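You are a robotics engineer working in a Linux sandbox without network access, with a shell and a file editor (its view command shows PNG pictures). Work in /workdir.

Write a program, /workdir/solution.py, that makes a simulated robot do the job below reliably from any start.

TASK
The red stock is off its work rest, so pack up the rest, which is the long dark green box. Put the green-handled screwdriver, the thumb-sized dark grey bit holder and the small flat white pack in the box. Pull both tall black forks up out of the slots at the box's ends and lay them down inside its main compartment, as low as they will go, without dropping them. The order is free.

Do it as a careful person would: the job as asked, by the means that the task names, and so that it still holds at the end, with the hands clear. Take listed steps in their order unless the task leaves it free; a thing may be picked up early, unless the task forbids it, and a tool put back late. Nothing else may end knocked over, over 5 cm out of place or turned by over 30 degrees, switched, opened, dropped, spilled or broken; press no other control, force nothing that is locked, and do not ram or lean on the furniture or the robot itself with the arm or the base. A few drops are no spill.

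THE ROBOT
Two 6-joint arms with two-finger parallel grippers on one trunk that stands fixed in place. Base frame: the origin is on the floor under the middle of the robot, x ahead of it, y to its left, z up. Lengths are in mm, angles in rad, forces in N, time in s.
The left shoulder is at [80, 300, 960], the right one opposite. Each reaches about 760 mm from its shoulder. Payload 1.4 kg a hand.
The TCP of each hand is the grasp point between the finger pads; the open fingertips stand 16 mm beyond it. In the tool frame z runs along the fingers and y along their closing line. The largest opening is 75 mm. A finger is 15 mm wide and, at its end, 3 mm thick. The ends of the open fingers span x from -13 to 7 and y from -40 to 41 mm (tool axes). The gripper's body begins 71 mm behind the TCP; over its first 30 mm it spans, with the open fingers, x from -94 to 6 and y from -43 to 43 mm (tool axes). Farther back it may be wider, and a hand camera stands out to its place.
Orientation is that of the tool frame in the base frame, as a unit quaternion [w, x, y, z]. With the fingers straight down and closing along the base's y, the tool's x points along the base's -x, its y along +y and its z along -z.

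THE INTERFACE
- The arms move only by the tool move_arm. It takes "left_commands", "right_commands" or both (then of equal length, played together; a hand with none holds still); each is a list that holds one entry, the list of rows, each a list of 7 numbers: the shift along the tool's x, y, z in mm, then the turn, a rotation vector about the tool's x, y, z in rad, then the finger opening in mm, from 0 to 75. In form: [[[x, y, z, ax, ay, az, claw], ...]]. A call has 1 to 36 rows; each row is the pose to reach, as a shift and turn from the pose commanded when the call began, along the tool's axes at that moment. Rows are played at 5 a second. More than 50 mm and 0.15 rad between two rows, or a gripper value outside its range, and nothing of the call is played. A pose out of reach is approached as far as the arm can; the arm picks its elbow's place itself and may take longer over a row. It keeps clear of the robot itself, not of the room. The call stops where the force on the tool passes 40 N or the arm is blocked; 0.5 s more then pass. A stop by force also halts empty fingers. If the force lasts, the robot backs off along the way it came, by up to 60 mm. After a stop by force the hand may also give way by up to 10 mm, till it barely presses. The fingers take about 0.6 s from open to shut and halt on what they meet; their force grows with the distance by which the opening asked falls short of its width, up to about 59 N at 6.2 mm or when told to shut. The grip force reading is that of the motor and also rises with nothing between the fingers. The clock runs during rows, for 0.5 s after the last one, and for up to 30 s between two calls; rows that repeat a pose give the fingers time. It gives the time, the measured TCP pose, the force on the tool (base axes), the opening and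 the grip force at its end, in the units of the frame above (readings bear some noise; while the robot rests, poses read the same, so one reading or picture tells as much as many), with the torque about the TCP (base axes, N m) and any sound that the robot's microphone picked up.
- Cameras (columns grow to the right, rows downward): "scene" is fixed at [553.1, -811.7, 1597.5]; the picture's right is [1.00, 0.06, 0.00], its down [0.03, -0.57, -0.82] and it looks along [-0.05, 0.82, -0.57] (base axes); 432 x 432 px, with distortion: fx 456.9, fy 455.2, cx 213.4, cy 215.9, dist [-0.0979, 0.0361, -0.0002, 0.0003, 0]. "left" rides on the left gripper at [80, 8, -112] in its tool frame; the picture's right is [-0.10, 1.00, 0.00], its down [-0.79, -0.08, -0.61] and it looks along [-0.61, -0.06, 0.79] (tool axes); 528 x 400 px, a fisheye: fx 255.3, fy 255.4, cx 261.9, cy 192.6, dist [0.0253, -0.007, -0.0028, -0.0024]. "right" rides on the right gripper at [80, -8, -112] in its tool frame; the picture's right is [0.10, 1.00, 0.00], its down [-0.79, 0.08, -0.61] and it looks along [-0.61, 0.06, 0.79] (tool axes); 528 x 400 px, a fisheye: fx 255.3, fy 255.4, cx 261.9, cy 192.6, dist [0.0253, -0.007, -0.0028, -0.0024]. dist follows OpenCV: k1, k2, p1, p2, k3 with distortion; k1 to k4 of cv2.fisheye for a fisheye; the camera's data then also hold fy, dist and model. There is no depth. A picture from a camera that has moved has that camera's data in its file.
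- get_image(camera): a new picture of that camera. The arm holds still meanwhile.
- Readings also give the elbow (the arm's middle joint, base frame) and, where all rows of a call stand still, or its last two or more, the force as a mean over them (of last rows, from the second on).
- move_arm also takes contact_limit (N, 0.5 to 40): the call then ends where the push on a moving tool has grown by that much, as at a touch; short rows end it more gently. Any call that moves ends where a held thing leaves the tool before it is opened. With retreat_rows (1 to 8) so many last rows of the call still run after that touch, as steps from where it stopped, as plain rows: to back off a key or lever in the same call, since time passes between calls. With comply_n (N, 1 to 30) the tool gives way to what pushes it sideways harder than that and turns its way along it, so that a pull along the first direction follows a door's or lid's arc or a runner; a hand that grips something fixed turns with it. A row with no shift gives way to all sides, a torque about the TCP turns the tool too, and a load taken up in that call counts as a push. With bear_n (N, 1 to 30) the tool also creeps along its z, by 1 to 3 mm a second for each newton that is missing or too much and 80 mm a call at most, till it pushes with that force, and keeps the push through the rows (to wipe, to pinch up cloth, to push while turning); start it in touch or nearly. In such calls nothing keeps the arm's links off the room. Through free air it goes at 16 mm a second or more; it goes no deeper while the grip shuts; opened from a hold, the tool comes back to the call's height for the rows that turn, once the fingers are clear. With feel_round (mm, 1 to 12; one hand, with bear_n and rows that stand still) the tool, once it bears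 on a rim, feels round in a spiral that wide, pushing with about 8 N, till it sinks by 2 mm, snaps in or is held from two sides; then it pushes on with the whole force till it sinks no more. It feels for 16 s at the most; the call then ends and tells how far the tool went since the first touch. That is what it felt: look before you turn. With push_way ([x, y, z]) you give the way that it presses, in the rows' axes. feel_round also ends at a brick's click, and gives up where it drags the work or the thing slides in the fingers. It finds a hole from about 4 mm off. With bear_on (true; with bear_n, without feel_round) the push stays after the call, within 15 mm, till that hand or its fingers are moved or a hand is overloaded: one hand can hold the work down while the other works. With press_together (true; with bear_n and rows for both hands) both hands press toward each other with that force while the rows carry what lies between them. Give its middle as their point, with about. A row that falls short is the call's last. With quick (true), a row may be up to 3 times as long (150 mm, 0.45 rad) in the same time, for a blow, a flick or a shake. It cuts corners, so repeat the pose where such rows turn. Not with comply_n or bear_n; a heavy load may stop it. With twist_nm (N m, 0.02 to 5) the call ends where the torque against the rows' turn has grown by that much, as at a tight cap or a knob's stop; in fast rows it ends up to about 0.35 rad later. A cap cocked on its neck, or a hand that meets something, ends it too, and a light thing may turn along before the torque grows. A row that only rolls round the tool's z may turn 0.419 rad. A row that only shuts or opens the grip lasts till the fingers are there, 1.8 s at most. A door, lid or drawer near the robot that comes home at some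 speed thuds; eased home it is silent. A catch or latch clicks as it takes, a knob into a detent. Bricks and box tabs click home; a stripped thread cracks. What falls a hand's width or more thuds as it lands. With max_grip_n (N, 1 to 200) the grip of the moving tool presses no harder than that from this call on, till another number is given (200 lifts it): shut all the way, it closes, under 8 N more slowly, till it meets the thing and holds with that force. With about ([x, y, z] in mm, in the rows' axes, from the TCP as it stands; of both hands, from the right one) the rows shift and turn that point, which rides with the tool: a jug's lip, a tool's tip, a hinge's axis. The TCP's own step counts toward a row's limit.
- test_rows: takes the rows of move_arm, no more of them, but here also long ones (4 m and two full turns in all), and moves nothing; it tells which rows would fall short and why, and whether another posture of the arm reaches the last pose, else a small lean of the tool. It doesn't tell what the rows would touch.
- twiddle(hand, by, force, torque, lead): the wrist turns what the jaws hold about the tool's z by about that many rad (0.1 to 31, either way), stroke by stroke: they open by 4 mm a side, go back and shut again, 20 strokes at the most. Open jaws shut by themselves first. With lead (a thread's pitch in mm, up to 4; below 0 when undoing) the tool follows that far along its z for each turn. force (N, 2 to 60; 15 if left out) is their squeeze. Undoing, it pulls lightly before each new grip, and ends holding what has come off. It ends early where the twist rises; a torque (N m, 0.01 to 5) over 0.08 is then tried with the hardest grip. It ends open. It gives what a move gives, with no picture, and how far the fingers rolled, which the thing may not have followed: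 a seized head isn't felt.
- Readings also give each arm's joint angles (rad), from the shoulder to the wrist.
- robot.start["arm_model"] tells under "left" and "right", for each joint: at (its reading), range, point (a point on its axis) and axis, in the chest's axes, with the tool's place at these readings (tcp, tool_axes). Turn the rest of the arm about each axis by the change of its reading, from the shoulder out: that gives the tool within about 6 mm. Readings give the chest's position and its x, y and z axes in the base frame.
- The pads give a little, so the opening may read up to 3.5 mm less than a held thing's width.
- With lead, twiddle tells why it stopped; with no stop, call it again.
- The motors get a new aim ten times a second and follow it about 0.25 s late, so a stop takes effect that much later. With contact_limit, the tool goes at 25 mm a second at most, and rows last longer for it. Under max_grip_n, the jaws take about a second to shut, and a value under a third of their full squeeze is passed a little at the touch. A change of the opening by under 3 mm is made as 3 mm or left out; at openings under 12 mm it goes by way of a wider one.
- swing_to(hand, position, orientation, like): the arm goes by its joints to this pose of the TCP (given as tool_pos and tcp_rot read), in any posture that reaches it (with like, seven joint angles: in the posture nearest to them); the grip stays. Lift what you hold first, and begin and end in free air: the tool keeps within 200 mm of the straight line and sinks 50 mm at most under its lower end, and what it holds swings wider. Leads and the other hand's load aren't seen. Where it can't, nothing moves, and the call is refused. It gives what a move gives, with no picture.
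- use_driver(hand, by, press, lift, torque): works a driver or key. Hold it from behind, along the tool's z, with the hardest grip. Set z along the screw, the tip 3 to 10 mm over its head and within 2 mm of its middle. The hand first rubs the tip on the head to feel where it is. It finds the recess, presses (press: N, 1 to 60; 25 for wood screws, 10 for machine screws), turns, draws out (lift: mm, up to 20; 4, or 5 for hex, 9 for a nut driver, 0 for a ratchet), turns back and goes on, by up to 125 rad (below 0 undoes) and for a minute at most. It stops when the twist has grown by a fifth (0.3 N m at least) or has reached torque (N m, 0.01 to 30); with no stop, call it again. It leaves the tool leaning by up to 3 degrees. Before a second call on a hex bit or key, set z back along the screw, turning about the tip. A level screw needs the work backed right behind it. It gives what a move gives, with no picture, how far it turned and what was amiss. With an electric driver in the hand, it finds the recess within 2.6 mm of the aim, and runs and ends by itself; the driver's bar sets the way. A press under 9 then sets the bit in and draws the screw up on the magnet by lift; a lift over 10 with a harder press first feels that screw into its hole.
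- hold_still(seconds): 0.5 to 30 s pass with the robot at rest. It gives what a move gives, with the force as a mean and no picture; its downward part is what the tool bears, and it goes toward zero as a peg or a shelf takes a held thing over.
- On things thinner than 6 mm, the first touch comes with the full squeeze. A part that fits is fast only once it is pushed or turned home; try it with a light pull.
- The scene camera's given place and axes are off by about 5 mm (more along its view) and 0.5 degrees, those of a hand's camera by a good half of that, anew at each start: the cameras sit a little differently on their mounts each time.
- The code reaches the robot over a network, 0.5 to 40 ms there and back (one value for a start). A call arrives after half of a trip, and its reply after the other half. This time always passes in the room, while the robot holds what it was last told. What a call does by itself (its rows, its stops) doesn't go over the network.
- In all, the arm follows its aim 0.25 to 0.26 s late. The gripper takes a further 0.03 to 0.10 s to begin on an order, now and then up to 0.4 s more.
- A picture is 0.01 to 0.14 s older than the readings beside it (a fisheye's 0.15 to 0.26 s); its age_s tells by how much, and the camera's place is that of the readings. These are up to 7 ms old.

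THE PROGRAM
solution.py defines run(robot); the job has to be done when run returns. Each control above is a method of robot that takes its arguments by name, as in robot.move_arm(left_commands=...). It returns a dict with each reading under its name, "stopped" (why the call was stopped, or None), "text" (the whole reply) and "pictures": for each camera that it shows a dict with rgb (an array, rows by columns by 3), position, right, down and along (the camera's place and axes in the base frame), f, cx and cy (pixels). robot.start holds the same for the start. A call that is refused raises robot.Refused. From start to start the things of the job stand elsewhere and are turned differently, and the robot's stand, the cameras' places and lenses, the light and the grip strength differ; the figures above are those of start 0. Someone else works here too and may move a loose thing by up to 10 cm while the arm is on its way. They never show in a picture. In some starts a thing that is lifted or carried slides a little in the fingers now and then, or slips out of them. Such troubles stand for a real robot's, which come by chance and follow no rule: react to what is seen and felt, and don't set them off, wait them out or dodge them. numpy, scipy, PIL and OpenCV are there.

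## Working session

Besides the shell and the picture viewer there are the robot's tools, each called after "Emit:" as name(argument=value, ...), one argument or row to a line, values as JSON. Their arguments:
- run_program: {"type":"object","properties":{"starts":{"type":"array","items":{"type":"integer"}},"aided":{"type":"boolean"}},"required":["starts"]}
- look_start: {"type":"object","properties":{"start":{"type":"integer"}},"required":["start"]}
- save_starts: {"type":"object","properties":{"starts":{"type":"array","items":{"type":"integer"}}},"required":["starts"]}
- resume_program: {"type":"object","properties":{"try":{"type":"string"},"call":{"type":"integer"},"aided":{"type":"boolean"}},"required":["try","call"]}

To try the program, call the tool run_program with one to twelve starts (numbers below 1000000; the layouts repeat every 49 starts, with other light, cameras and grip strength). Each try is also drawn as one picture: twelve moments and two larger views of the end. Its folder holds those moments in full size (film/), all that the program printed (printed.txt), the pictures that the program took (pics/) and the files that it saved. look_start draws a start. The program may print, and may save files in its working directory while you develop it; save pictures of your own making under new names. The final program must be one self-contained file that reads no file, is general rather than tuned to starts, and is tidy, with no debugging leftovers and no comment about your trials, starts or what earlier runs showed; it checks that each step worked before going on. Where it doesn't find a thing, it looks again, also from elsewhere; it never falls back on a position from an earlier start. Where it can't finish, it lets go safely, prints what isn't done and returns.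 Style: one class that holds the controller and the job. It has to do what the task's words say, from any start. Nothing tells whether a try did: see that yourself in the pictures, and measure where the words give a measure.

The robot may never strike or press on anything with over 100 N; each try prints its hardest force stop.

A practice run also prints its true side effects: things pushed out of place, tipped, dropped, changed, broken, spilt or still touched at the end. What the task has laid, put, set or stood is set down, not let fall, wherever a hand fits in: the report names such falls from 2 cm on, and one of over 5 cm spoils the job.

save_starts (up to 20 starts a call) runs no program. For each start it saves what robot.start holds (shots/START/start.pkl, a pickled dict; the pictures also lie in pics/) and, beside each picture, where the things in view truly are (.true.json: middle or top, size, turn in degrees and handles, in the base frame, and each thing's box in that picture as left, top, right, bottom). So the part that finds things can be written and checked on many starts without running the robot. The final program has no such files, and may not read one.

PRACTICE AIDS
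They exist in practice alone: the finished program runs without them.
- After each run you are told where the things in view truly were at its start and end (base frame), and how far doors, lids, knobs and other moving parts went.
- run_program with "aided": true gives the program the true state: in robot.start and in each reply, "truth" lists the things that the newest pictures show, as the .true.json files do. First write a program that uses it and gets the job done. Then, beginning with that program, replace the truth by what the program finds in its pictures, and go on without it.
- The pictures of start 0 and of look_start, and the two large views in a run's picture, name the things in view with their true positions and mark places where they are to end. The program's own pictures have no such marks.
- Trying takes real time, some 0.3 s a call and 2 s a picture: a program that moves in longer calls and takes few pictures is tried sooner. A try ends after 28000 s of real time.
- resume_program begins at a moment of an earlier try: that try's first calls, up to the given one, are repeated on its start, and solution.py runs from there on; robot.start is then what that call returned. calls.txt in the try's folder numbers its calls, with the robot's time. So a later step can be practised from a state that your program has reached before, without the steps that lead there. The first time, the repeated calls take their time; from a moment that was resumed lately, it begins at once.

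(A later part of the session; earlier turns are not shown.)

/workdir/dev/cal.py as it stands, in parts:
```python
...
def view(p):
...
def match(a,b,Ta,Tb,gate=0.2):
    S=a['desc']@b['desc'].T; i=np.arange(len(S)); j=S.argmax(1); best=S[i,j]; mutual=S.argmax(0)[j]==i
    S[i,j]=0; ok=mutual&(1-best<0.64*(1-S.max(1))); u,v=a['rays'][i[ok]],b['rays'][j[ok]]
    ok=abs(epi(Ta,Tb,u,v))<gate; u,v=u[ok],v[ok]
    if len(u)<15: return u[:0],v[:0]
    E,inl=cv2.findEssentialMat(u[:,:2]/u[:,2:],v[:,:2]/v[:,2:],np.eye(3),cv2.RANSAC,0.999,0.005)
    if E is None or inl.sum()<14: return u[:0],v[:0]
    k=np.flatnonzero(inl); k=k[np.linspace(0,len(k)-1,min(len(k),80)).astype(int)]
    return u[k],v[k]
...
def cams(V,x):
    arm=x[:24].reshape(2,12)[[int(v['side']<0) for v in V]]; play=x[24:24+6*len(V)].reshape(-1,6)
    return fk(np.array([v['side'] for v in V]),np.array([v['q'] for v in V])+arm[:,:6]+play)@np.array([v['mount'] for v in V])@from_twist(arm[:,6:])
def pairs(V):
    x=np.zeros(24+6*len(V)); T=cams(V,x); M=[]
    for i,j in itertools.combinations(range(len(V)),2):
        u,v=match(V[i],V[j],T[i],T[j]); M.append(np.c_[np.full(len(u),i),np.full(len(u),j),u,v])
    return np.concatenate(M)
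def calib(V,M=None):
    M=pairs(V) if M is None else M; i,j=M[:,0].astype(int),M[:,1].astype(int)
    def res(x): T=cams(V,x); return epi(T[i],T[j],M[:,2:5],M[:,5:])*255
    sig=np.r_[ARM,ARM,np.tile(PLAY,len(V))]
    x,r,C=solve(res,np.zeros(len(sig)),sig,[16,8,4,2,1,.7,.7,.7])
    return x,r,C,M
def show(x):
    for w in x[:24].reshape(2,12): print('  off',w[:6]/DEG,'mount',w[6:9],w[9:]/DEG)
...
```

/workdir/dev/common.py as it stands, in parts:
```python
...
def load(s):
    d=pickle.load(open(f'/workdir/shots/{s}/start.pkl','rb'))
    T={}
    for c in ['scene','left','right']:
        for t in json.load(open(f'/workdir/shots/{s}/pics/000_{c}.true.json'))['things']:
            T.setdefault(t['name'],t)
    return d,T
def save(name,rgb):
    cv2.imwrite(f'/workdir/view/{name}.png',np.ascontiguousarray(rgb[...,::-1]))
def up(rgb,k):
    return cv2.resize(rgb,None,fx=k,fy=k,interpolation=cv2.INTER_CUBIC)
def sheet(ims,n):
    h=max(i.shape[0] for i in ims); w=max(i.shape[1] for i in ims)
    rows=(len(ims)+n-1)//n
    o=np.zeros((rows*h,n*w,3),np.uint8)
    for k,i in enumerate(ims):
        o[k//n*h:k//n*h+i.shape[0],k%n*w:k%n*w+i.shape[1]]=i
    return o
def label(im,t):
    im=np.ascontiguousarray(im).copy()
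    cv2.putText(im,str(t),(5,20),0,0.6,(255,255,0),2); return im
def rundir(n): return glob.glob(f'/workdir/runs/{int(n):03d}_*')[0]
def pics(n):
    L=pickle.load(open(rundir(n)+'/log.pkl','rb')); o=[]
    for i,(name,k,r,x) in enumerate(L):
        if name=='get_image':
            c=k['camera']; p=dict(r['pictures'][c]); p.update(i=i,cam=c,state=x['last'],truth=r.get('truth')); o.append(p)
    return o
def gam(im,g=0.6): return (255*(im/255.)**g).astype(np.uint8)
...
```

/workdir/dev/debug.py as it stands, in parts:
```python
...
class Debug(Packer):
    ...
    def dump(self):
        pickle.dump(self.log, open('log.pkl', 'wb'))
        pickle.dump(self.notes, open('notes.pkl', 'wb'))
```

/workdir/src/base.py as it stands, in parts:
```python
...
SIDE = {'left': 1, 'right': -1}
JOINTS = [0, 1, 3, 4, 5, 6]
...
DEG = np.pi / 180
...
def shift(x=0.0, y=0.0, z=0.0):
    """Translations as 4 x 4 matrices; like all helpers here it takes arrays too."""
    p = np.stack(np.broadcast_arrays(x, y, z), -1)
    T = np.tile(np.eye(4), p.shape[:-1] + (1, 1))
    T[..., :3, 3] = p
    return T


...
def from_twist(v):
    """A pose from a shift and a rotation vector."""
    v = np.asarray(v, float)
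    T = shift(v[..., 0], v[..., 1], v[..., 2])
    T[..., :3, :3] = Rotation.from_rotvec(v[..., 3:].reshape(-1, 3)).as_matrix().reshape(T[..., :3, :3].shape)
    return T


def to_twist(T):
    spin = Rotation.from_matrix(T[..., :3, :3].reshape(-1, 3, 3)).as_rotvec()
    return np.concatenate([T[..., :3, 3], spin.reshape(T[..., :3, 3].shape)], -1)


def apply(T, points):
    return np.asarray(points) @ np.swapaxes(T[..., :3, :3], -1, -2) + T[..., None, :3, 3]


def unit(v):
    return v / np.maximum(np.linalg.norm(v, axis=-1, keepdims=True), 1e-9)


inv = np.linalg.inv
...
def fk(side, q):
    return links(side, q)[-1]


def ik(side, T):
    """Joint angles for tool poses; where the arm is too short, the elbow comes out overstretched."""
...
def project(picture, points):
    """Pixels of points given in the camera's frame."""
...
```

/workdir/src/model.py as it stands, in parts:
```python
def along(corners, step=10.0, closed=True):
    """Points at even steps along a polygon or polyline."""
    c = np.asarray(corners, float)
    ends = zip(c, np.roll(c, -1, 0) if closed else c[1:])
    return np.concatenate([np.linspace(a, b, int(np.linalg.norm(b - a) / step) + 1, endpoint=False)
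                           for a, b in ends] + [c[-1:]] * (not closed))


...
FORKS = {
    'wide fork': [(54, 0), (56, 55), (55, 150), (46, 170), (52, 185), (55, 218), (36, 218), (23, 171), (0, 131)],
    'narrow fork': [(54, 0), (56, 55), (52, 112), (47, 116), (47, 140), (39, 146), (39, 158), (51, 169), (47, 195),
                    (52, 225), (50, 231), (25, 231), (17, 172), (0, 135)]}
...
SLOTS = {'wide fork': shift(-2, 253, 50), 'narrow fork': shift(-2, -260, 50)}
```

```bash
cd /workdir/dev; python3 - <<'E'
s=open('common.py').read()
s=s.replace("def rundir(n): return glob.glob(f'/workdir/runs/{int(n):03d}_*')[0]","""def rundir(n):
    n,_,s=str(n).partition(':'); return sorted(glob.glob(f'/workdir/runs/{int(n):03d}_'+(f'start{s}' if s else '*')))[0]
def log(n): return pickle.load(open(rundir(n)+'/log.pkl','rb'))""")
open('common.py','w').write(s)
E
cat > lag2.py <<'E'
from cal import *
from scipy.optimize import least_squares
def data(n,h):
    L=log(n); s=SIDE[h]; q0=np.array(L[0][2][h+'_joint angles'])[JOINTS]; A=np.eye(4); o=[]
    for i,(name,k,r,x) in enumerate(L):
        if name=='move_arm' and h+'_commands' in k:
            R=A@from_twist(np.array(k[h+'_commands'][0])[:,:6]); A=R[-1]; rep=r; settled=np.allclose(R[-1],R[-2])
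            if i+1<len(L) and L[i+1][0]=='hold_still': rep=L[i+1][2]
            o.append((R,np.array(rep[h+'_joint angles'])[JOINTS],settled,i,rep,np.array(r[h+'_joint angles'])[JOINTS]))
    return s,q0,o
for n in sys.argv[1:]:
  for h in SIDE:
    s,q0,o=data(n,h)
    def res(x,show=False):
        T0=fk(s,q0+x[:6]*DEG); q=q0.copy(); e=[]; f=x[6:12]*DEG; b=x[12:18]*DEG
        for R,qr,ok,i,rep,q1 in o:
            for qc in ik(s,T0@R): q=np.clip(q,qc+b-f,qc+b+f)
            if ok: e.append((qr-q)/DEG)
            if show and ok: print(i,'lag',np.round((qr-qc)/DEG,2).tolist(),'res',e[-1],'mm',(fk(s,qr)-fk(s,q))[:3,3],'creep',(qr-q1)/DEG)
            q=qr.copy() if ok else q
        return np.r_[np.ravel(e)/.15,x[:6]/.5,x[12:]/.5]
    x=least_squares(res,np.r_[np.zeros(6),.15,.7,.6,.3,.35,.35,np.zeros(6)],diff_step=1e-3,x_scale=.1).x
    print(n,h,'d0',x[:6].round(2).tolist(),'f',x[6:12].round(2).tolist(),'b',x[12:].round(2).tolist()); res(x,n==sys.argv[1])
E
python3 lag2.py 9:14 9:5 9:11
```

```text
9:14 left d0 [-0.03, -0.12, 0.16, 0.05, -0.21, 0.02] f [0.12, 0.48, 0.33, 0.26, 0.24, 0.26] b [-0.03, 0.05, 0.14, -0.1, 0.04, -0.04]
1 lag [0.19, 0.76, 0.33, -0.43, 0.23, 0.31] res [ 0.1  0.5 -0.1 -0.1  0.   0.1] mm [ 1.3  0.4 -2.5] creep [0. 0. 0. 0. 0. 0.]
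2 lag [-0.1, 0.34, -0.17, 0.33, -0.17, -0.25] res [ 0.1 -0.2  0.   0.2 -0.4  0.1] mm [-0.5 -1.9  0.2] creep [0. 0. 0. 0. 0. 0.]
5 lag [-0.1, -0.35, -0.22, 0.2, 0.13, 0.05] res [ 0.1  0.1 -0.   0.   0.3  0.4] mm [ 0.1  0.4 -0.2] creep [0. 0. 0. 0. 0. 0.]
8 lag [0.07, 0.35, -0.08, 0.2, 0.27, -0.38] res [-0.  -0.2  0.1  0.  -0.  -0.1] mm [-0.8  0.2  0.2] creep [-0.1  0.   0.   0.   0.   0. ]
11 lag [-0.11, 0.36, 0.39, -0.13, -0.16, 0.42] res [ 0.  -0.2  0.1 -0.2  0.   0.2] mm [ 0.  -0.2  0.7] creep [0.  0.  0.  0.  0.  0.1]
14 lag [-0.21, -0.28, 0.25, -0.14, -0.46, -0.2] res [-0.1  0.2 -0.2  0.2 -0.3  0.1] mm [-0.2 -0.3 -0.6] creep [0. 0. 0. 0. 0. 0.]
17 lag [0.27, 0.46, -0.35, 0.27, 0.84, 0.19] res [ 0.2 -0.1 -0.2  0.1  0.6 -0. ] mm [0.1 0.2 0.4] creep [0. 0. 0. 0. 0. 0.]
20 lag [-0.13, -0.69, 0.7, -0.43, -0.12, -0.31] res [ 0.  -0.3  0.2 -0.6  0.1 -0. ] mm [ 0.6 -0.1  2.5] creep [0. 0. 0. 0. 0. 0.]
23 lag [-0.2, -0.39, 0.3, -0.15, -0.38, 0.21] res [-0.   0.  -0.2  0.2 -0.2 -0. ] mm [-0.2 -0.1  0.1] creep [0.  0.1 0.  0.  0.  0. ]
26 lag [0.05, 0.62, -0.25, 0.21, 0.32, -0.44] res [-0.   0.2 -0.1  0.   0.  -0.1] mm [ 0.6  0.3 -1.9] creep [ 0.  -0.1  0.   0.   0.   0. ]
30 lag [-0.22, -0.44, 0.06, -0.11, -0.3, 0.05] res [-0.1 -0.   0.2  0.2 -0.1 -0.2] mm [-0.5  0.5 -2.4] creep [0. 0. 0. 0. 0. 0.]
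33 lag [0.07, 0.67, -0.29, 0.43, -0.13, -0.52] res [-0.   0.1 -0.1  0.3 -0.4 -0.2] mm [ 0.1 -0.9 -1.2] creep [0. 0. 0. 0. 0. 0.]
36 lag [-0.19, 0.45, 0.65, -0.49, 0.52, -0.38] res [-0.  -0.1  0.2 -0.1  0.2 -0.1] mm [ 0.1  1.  -0.5] creep [0. 0. 0. 0. 0. 0.]
39 lag [-0.12, 0.38, 0.57, -0.62, -0.13, 0.14] res [-0.2 -0.2  0.1 -0.3  0.1 -0.1] mm [-0.1  1.1  0.5] creep [0. 0. 0. 0. 0. 0.]
9:14 right d0 [0.03, -0.05, 0.32, -0.29, -0.17, 0.13] f [0.2, 0.4, 0.27, 0.28, 0.27, 0.18] b [0.03, 0.17, -0.26, 0.17, 0.02, -0.22]
3 lag [0.02, 0.67, -0.09, 0.07, 0.17, -0.07] res [ 0.   0.1 -0.1  0.2  0.   0. ] mm [-0.3 -0.   0.1] creep [0. 0. 0. 0. 0. 0.]
4 lag [0.27, 0.32, -0.08, 0.52, -0.06, -0.48] res [ 0.  -0.3 -0.1  0.1 -0.4 -0.4] mm [-0.6  1.2  1.1] creep [0. 0. 0. 0. 0. 0.]
40 lag [-0.09, -0.43, -0.27, 0.01, 0.12, 0.31] res [ 0.1 -0.2  0.3 -0.4  0.4  0.7] mm [ 0.8 -0.1 -0.3] creep [0. 0. 0. 0. 0. 0.]
43 lag [0.22, 0.62, -0.53, 0.44, 0.32, -0.39] res [-0.  0.  0. -0.  0.  0.] mm [ 0.2 -0.1 -0.3] creep [0. 0. 0. 0. 0. 0.]
46 lag [-0.27, 0.63, -0.68, 0.5, -0.29, 0.07] res [-0.1  0.1 -0.1  0.1 -0.   0.1] mm [ 0.3 -0.4  0.4] creep [0. 0. 0. 0. 0. 0.]
49 lag [-0.16, -0.36, 0.11, -0.19, -0.49, -0.59] res [-0.  -0.1  0.1 -0.1 -0.2 -0.2] mm [-0.4  0.3  0.4] creep [0. 0. 0. 0. 0. 0.]
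52 lag [0.37, 0.64, -0.81, 0.76, 0.8, -0.28] res [ 0.1  0.1 -0.3  0.3  0.5 -0.2] mm [ 0.1 -0.4 -0. ] creep [ 0.   0.   0.   0.   0.  -0.1]
55 lag [-0.17, -0.37, -0.01, -0.36, -0.43, -0.45] res [-0.  -0.1 -0.  -0.3 -0.2 -0.1] mm [-0.1  0.3  2.5] creep [ 0.   0.  -0.1  0.   0.   0. ]
58 lag [-0.14, -0.04, 0.05, 0.17, -0.26, -0.09] res [ 0.   0.2  0.   0.3 -0.  -0. ] mm [-0.3  0.  -3.2] creep [0. 0. 0. 0. 0. 0.]
61 lag [0.1, -0.41, -0.41, 0.16, 0.18, -0.59] res [-0.1 -0.2  0.1 -0.3 -0.1 -0.2] mm [ 0.6 -0.9  2. ] creep [0. 0. 0. 0. 0. 0.]
65 lag [-0.05, 0.18, -0.62, 0.51, -0.14, 0.38] res [ 0.1  0.4 -0.1  0.6  0.1  0.4] mm [-0.8  0.4 -6.4] creep [0. 0. 0. 0. 0. 0.]
68 lag [0.33, 0.73, -0.53, 0.76, 0.14, -0.34] res [ 0.1  0.2  0.   0.3 -0.2  0.1] mm [-0.7  1.2 -2.4] creep [0. 0. 0. 0. 0. 0.]
71 lag [-0.24, -0.2, 0.08, -0.32, 0.37, -0.75] res [-0.1  0.   0.1 -0.2  0.1 -0.4] mm [ 0.9 -0.6 -0.3] creep [0.  0.  0.  0.  0.1 0. ]
74 lag [0.09, 0.41, -0.44, -0.63, -0.32, 0.11] res [-0.1 -0.2  0.1 -0.5 -0.1  0.2] mm [ 1.1 -0.7  1.1] creep [0. 0. 0. 0. 0. 0.]
9:5 left d0 [0.03, 0.2, -0.27, 0.24, -0.01, 0.04] f [0.09, 0.44, 0.24, 0.16, 0.21, 0.37] b [0.03, -0.35, 0.4, -0.21, 0.08, -0.12]
9:5 right d0 [-0.04, -0.09, -0.06, 0.13, 0.05, -0.17] f [0.29, 0.44, 0.36, 0.3, 0.28, 0.32] b [-0.04, 0.07, 0.1, -0.18, -0.03, 0.09]
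9:11 left d0 [-0.02, -0.16, 0.55, 0.05, 0.07, 0.23] f [0.16, 0.4, 0.24, 0.2, 0.14, 0.31] b [-0.02, 0.08, -0.17, -0.13, -0.19, -0.25]
9:11 right d0 [0.0, 0.31, -0.09, 0.37, -0.03, -0.02] f [0.09, 0.4, 0.17, 0.22, 0.17, 0.26] b [0.0, -0.4, 0.16, -0.22, 0.06, -0.08]
```

```bash
cd /workdir/dev; python3 - <<'E'
from common import *
P=pics('9:14')
save('a',sheet([label(cv2.resize(gam(x['rgb'],0.7),None,fx=.7,fy=.7,interpolation=cv2.INTER_AREA),x['i']) for x in P[:-1]],5))
E
```

```text
(no output)
```

View /workdir/view/a.png

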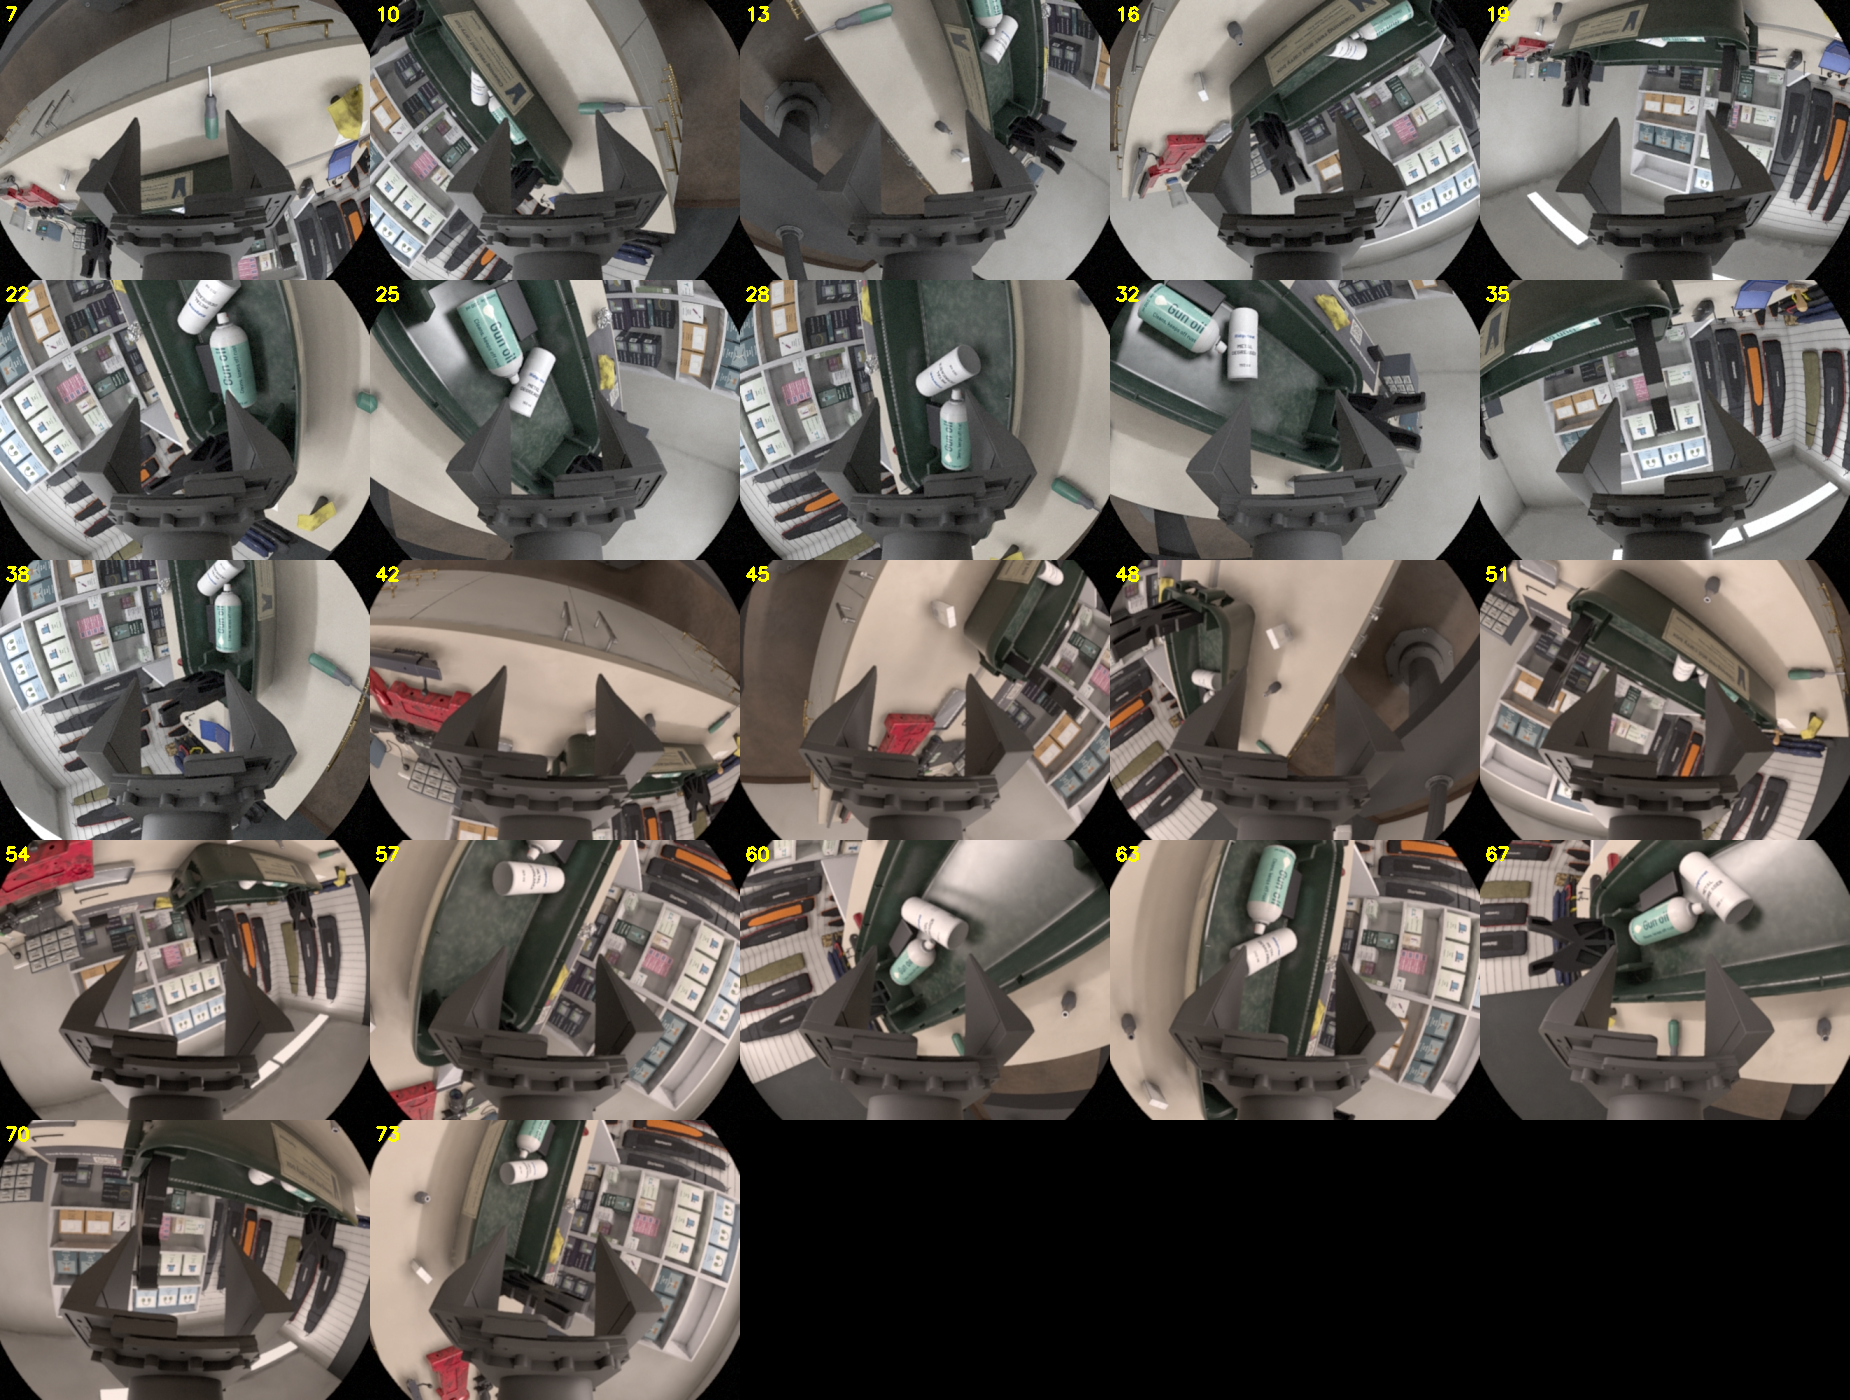

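```bash
cd /workdir/dev; sed -i 's/cv2.RANSAC,0.999,0.005)/cv2.RANSAC,0.99,0.005,200)/' cal.py; cat > t4.py <<'E'
from cal import *
for n in ('9:14','9:5','9:11'):
    t=time.time(); V=[view(p) for p in pics(n) if p['cam']!='scene']
    M=pairs(V); print(time.time()-t,len(M),np.bincount(M[:,:2].astype(int).ravel()))
    x,r,C,M=calib(V,M); print(time.time()-t,np.median(abs(r)),(abs(r)<1).mean()); show(x); print(x[24:].reshape(-1,6).std(0)/DEG*10)
    pickle.dump((V,M,x),open('cal%s.pkl'%n,'wb'))
    k=[i for i,v in enumerate(V) if i<5 or 0<=i-[w['cam'] for w in V].index('right')<5]
    x2,r,C,M2=calib([V[i] for i in k]); print('first five',len(M2)); show(x2)
    for s,w in ((1,0),(-1,12)):
        for q in ([10,30,50,45,90,90],[25,45,38,50,90,-90],[0,20,70,10,90,0]):
            q=np.array(q)*DEG; print(to_twist(fk(s,q+x2[w:w+6])@inv(fk(s,q+x[w:w+6])))[3:]/DEG,(fk(s,q+x2[w:w+6])-fk(s,q+x[w:w+6]))[:3,3])
E
python3 t4.py
```

```text
15.117168188095093 8579 [ 289  971  307 1028 1043 1085  749 1041  207  926 1055  214  778  424  967  887 1101  613 1106  330  955 1082]
19.445171117782593 0.17982892575330411 0.9242335936589346
  off [ 1.   0.7  0.5  0.6  0.1 -7. ] mount [ 1.8 -1.2 -2.4] [-0.3  0.   0. ]
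  off [-0.8  1.   0.1  3.8  0.5 -0.8] mount [0.7 0.4 5.1] [-0.3  0.1  0. ]
[0.9 0.8 0.5 1.1 0.8 0.6]
first five 1330
  off [ 1.3  0.7 -0.1  1.1  0.1 -7.2] mount [ 1.7  0.  -2.5] [-0.2  0.  -0. ]
  off [-1.3  0.2  0.6  3.8  0.3 -0.8] mount [0.9 2.3 3.4] [-0.2  0.  -0. ]
[ 0.1 -0.2 -0.4] [-1.4 -2.5  2.9]
[ 0.  -0.2 -0.4] [-1.4 -2.7  3.1]
[ 0.2 -0.2 -0.3] [-0.3 -2.7  3.3]
[ 0.2 -0.2 -0.3] [-2.1 -4.1  4.1]
[ 0.3 -0.2 -0.3] [-0.6 -4.7  4.6]
[ 0.  -0.3 -0.2] [-3.3 -3.8  3.7]
16.626855611801147 9621 [ 480 1137  448 1181 1059 1104 1193  147 1281 1079  331 1063  859 1150  849 1168 1117 1152  320  980 1144]
21.339813470840454 0.15041247591703397 0.9364930880365866
  off [ 0.5  0.4  0.3  0.9 -0.5 -1.6] mount [ 0.4  1.5 -3.4] [-0.5  0.3  0.2]
  off [-1.4  0.5  0.2  2.9 -2.6 -0.1] mount [1.4 1.8 2.4] [-0.2 -0.1 -0.1]
[1.  0.6 0.5 0.7 0.5 0.6]
first five 1780
  off [ 0.6  0.6 -0.3  1.2 -0.4 -1.7] mount [ 0.4  0.1 -2.8] [-0.4  0.2  0.2]
  off [-1.6  0.1  0.8  2.6 -2.6  0. ] mount [1.6 1.6 2.1] [-0.1 -0.1 -0.1]
[ 0.1 -0.1 -0.1] [-0.1 -1.4  1.5]
[ 0.  -0.1 -0.1] [-0.4 -1.5  1.5]
[ 0.1 -0.1 -0.1] [ 0.5 -1.4  1.8]
[ 0.2 -0.1 -0.2] [-0.4 -1.6  0.6]
[ 0.2 -0.1 -0.2] [ 0.1 -1.7  0.7]
[ 0.1 -0.1 -0.1] [-1.2 -1.4  0.3]
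22.06531286239624 8989 [ 237  973  325  812  914 1042  466 1060  215  914 1015  219 1137  744 1074  923 1149 1023 1174  408 1129 1025]
28.18997597694397 0.16018088750332732 0.9206808321281567
  off [-0.2  0.3  1.1  0.7  0.9 -1.6] mount [ 2.3 -0.1 -5.5] [-0.1  0.2  0.1]
  off [ 0.8  0.5  0.7 -0.3  1.2 -2.5] mount [0.3 1.1 3. ] [-0.3  0.1  0.1]
[1.  0.7 0.5 1.1 1.  0.8]
first five 1460
  off [-0.5  0.4 -0.1  1.6  1.  -1.9] mount [ 2.2  0.2 -5.2] [0.  0.1 0. ]
  off [ 0.8  0.3 -0.   0.5  1.  -2.5] mount [0.1 2.5 2.5] [-0.2  0.1  0. ]
[ 0.2 -0.3  0.1] [-0.5  2.9  5.1]
[ 0.1 -0.3  0.1] [0.4 3.  5.5]
[ 0.3 -0.3  0.3] [-0.5  3.   5.8]
[ 0.2 -0.1  0.1] [-2.1 -0.3  4.8]
[ 0.2 -0.   0.1] [-1.4 -0.7  4.7]
[ 0.1 -0.1  0.2] [-1.6  0.1  4.8]
```

```bash
cd /workdir/dev; cat > t5.py <<'E'
from cal import *
o=[]
for h in SIDE:
  for n in ('6','9:14','9:5','9:11'):
    P=[p for p in pics(n) if p['cam']==h]; A=np.array([p['rgb'] for p in P],float)
    im=np.clip(np.percentile(A,75,axis=0),0,255).astype(np.uint8); v=view(P[0])
    im=up(gam(im,0.6)[130:330,60:460],2); C=v['mount']
    for P3 in [(7,40.5,16),(7,-40.5,16),(7,37.5,16),(7,-37.5,16),(-13,37.5,16),(-13,-37.5,16),(7,63,-66),(7,-63,-66),(7,37.5,-66),(7,-37.5,-66)]:
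        uv=project(v,apply(inv(C),[P3]))[0]; cv2.circle(im,tuple(int(round(a)) for a in (uv-[60,130]+.5)*2-.5),1,(255,0,0),-1)
    o.append(label(im,h+n))
save('a',sheet([o[i] for i in (0,4,1,5,2,6,3,7)],2))
E
python3 t5.py
```

```text
(no output)
```

View /workdir/view/a.png

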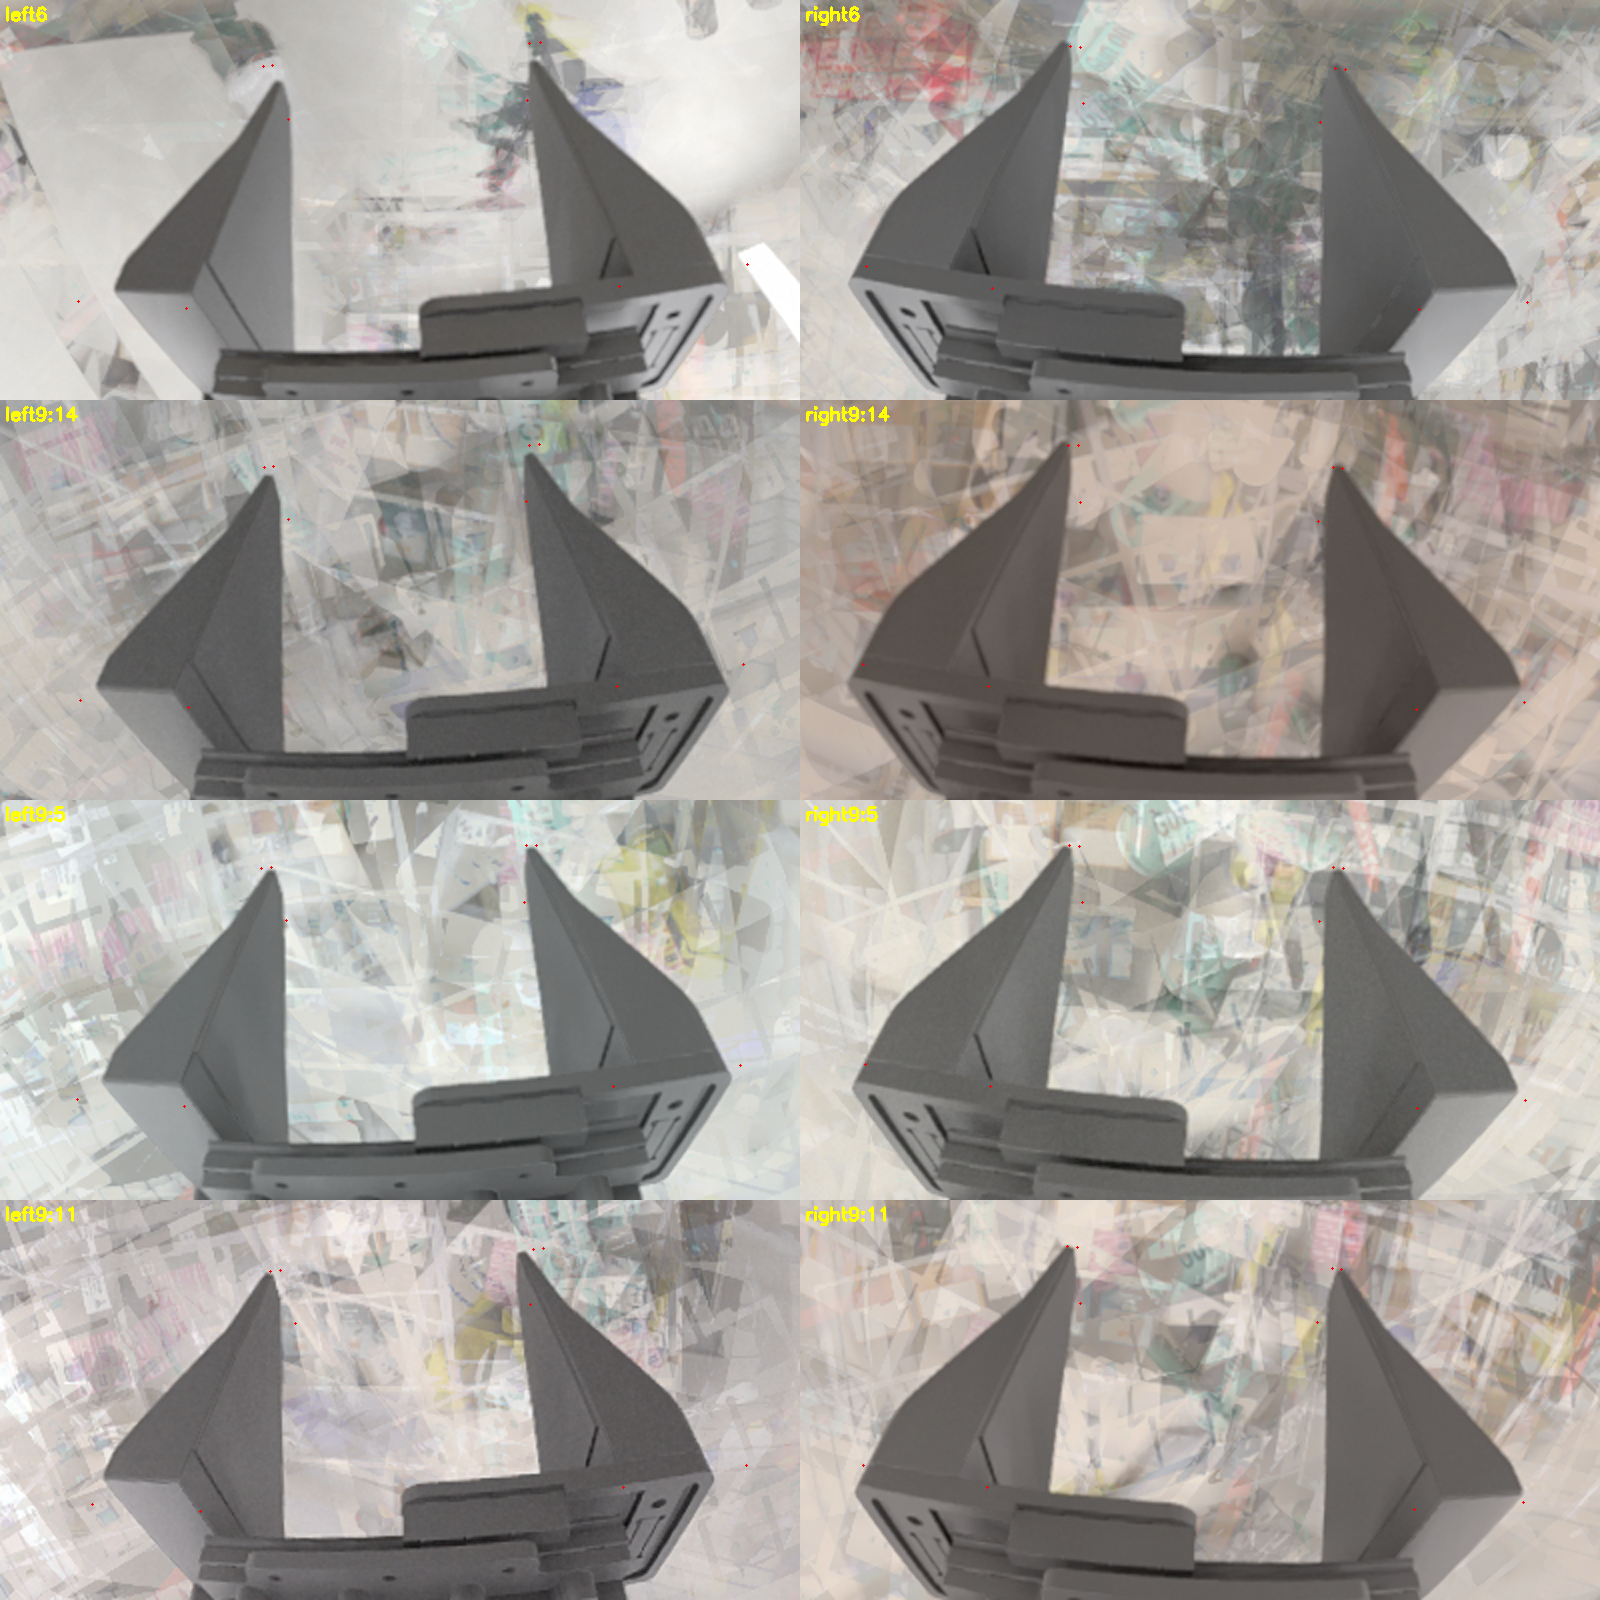

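```bash
cd /workdir/dev; cat > ov.py <<'E'
from cal import *
exec(open('../src/model.py').read())
def draw(v,T,P,k=2,col=(255,0,0),im=None,g=0.55):
    im=up(gam(v['rgb'],g),k) if im is None else im
    Q=apply(inv(T),P); ok=unit(Q)[:,2]>0.3
    for uv in project(v,Q[ok]): 
        u=np.round((uv+.5)*k-.5).astype(int)
        if 0<=u[0]<im.shape[1]-1 and 0<=u[1]<im.shape[0]-1: im[u[1]:u[1]+1+(k>2),u[0]:u[0]+1+(k>2)]=col
    return im
def ring(hx,hy,r,z,step=3):
    a=np.linspace(0,np.pi/2,8); c=np.c_[hx-r+r*np.cos(a),hy-r+r*np.sin(a)]
    c=np.r_[c,c[::-1]*[-1,1],-c,c[::-1]*[1,-1]]; return along(np.c_[c,np.full(len(c),z)],step)
def fork_pts(name,step=3):
    h=np.array(FORKS[name],float); o=along(np.r_[h,h[-2::-1]*[-1,1]],step)
    return np.concatenate([np.c_[o[:,0],np.full(len(o),s*12.5),o[:,1]] for s in (-1,1)])
def loadcal(n):
    V,M,x=pickle.load(open('cal%s.pkl'%n,'rb')); c=[t for t in log(n)[0][2]['truth'] if 'range box' in t['name']][0]['centre']
    return V,M,x,shift(c[0],c[1],900)
def rect(v,T,o,ex,ey,w,h,g=0.55):
    gr=np.mgrid[0:h,0:w].astype(float); X=np.asarray(o,float)+gr[1][...,None]*np.asarray(ex,float)+gr[0][...,None]*np.asarray(ey,float)
    uv=project(v,apply(inv(T),X.reshape(-1,3))).reshape(h,w,2).astype(np.float32)
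    return cv2.remap(gam(v['rgb'],g),uv[...,0],uv[...,1],cv2.INTER_CUBIC)
if __name__=='__main__':
    V,M,x,B=loadcal('9:5'); T=inv(B)@cams(V,x)
    P=np.concatenate([ring(133,292,50,115),ring(98,258,22,12)]+[apply(SLOTS[n],fork_pts(n)) for n in FORKS])
    print([v['i'] for v in V])
    save('a',sheet([label(draw(V[i],T[i],P),V[i]['i']) for i in (3,4,8,9,13,18)],2))
E
python3 ov.py
```

```text
[7, 10, 13, 16, 19, 22, 25, 29, 32, 35, 39, 42, 45, 48, 51, 54, 57, 60, 64, 67, 70]
```

View /workdir/view/a.png

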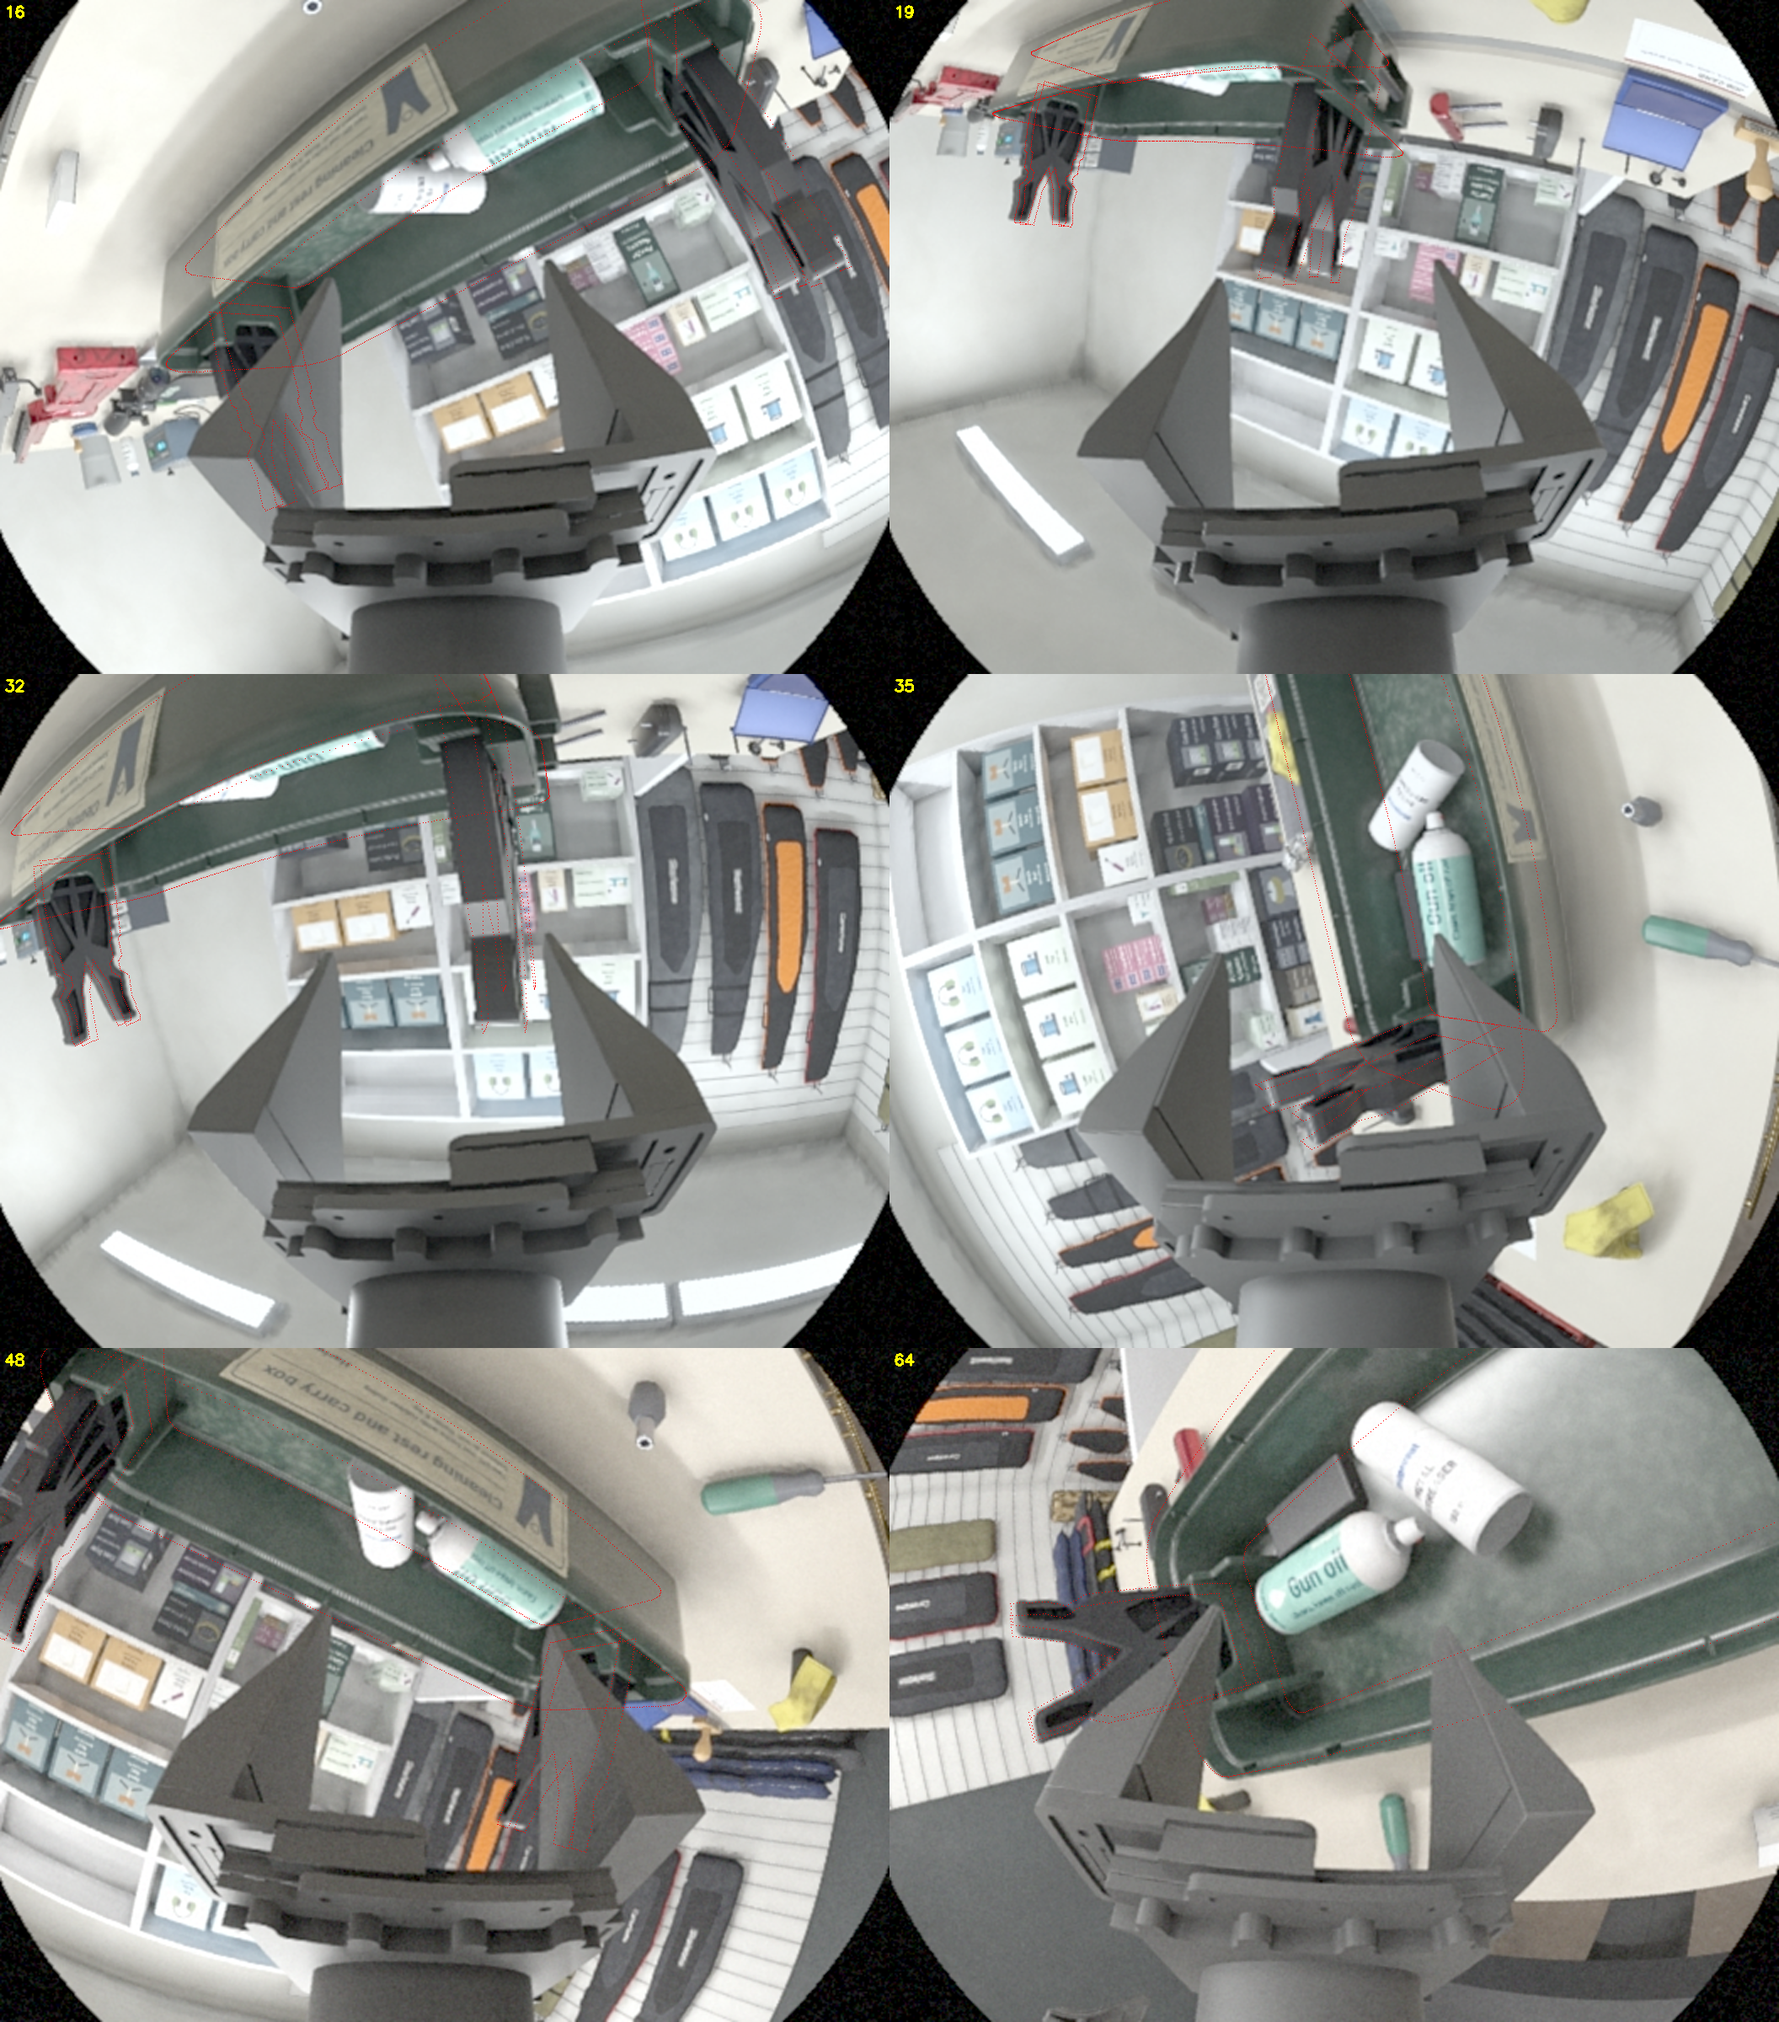

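```bash
cd /workdir/dev; cat > tri.py <<'E'
from ov import *
def cloud(V,T):
    out=[]
    for i,j in itertools.combinations(range(len(V)),2):
        a,b=V[i],V[j]; S=a['desc']@b['desc'].T; k=S.argmax(1); n=np.arange(len(S)); best=S[n,k]; ok=(S.argmax(0)[k]==n); S[n,k]=0; ok&=(1-best<0.7*(1-S.max(1)))
        u,v=a['rays'][ok],b['rays'][k[ok]]; ok=abs(epi(T[i],T[j],u,v))<0.002; u=u[ok]@T[i,:3,:3].T; v=v[ok]@T[j,:3,:3].T
        d=T[j,:3,3]-T[i,:3,3]; c=(u*v).sum(1); s=(u@d-c*(v@d))/(1-c*c); t=(c*(u@d)-v@d)/(1-c*c)
        ok=(c<np.cos(15*DEG))&(s>50)&(t>50)&(s<500); out.append((T[i,:3,3]+u*s[:,None])[ok])
    return np.concatenate(out)
if __name__=='__main__':
  for n in ('9:14','9:5','9:11'):
    V,M,x,B=loadcal(n); T=inv(B)@cams(V,x); X=cloud(V,T); np.save(f'cloud{n}.npy',X)
    from scipy.optimize import least_squares
    m=(abs(X[:,0]+115)<20)&(abs(X[:,1])<200)&(X[:,2]>5)&(X[:,2]<100); Y=X[m]
    p=least_squares(lambda p:p[0]+p[1]*Y[:,1]+p[2]*(Y[:,2]-55)-Y[:,0],[-115,0,0],loss='cauchy').x; print(n,'label',len(Y),p.round(3).tolist(),np.percentile(Y,[1,99],axis=0).ravel())
    m=(abs(X[:,0])<90)&(abs(X[:,1])<220)&(X[:,2]<22); Y=X[m]
    p=least_squares(lambda p:p[0]+p[1]*Y[:,0]+p[2]*Y[:,1]-Y[:,2],[12,0,0],loss='cauchy').x; print('floor',len(Y),p.round(3).tolist())
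    for c,yaw,r in (((18,-3,38),26,26),((4,116,42.4),87,30.5)):
        def f(p,Y):
            a=np.array([np.cos(p[2]),np.sin(p[2]),0]); d=Y-np.array(c)-p[0]*np.array([-a[1],a[0],0])-[0,0,p[1]]; return np.linalg.norm(d-(d@a)[:,None]*a,axis=1)-r
        Y=X[(np.linalg.norm(X-c,axis=1)<65)&(abs(f([0,0,yaw*DEG],X))<10)&(X[:,2]>25)]
        p=least_squares(f,[0,0,yaw*DEG],args=(Y,),loss='cauchy').x; print('can',len(Y),p[:2],p[2]/DEG)
    Y=X[(abs(X[:,2])<12)&(abs(X[:,0])<400)&(abs(X[:,0])>140)]; print('bench',len(Y),np.percentile(Y[:,2],[10,50,90]))
E
python3 tri.py
```

```text
9:14 label 46 [-124.483, 0.015, -0.246] [-134.8 -118.7   13.5 -107.8   88.6   97.7]
floor 11 [6.842, -0.001, 0.026]
can 154 [-4.1 -8.2] 25.197132641710716
can 201 [ 1.9 -8.8] 86.60172100681046
bench 17 [-8.  -2.4  4.1]
9:5 label 26 [-126.173, 0.016, -0.269] [-134.8 -111.3    7.1 -104.3   63.4   86.8]
floor 3 [11.748, -0.011, 0.011]
can 143 [-1.4 -4.1] 25.127977604882744
can 155 [ 5.3 -3.6] 86.91494880642918
bench 8 [-7.9  1.8  5.7]
9:11 label 58 [-123.416, 0.006, -0.231] [-134.3 -131.7   25.7 -112.9   68.4   90.3]
floor 10 [13.447, -0.138, 0.078]
can 125 [ 4.  -9.3] 24.078807608084862
can 168 [  3.3 -10.2] 86.51407591936433
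bench 11 [-2.8  0.8  5.1]
```

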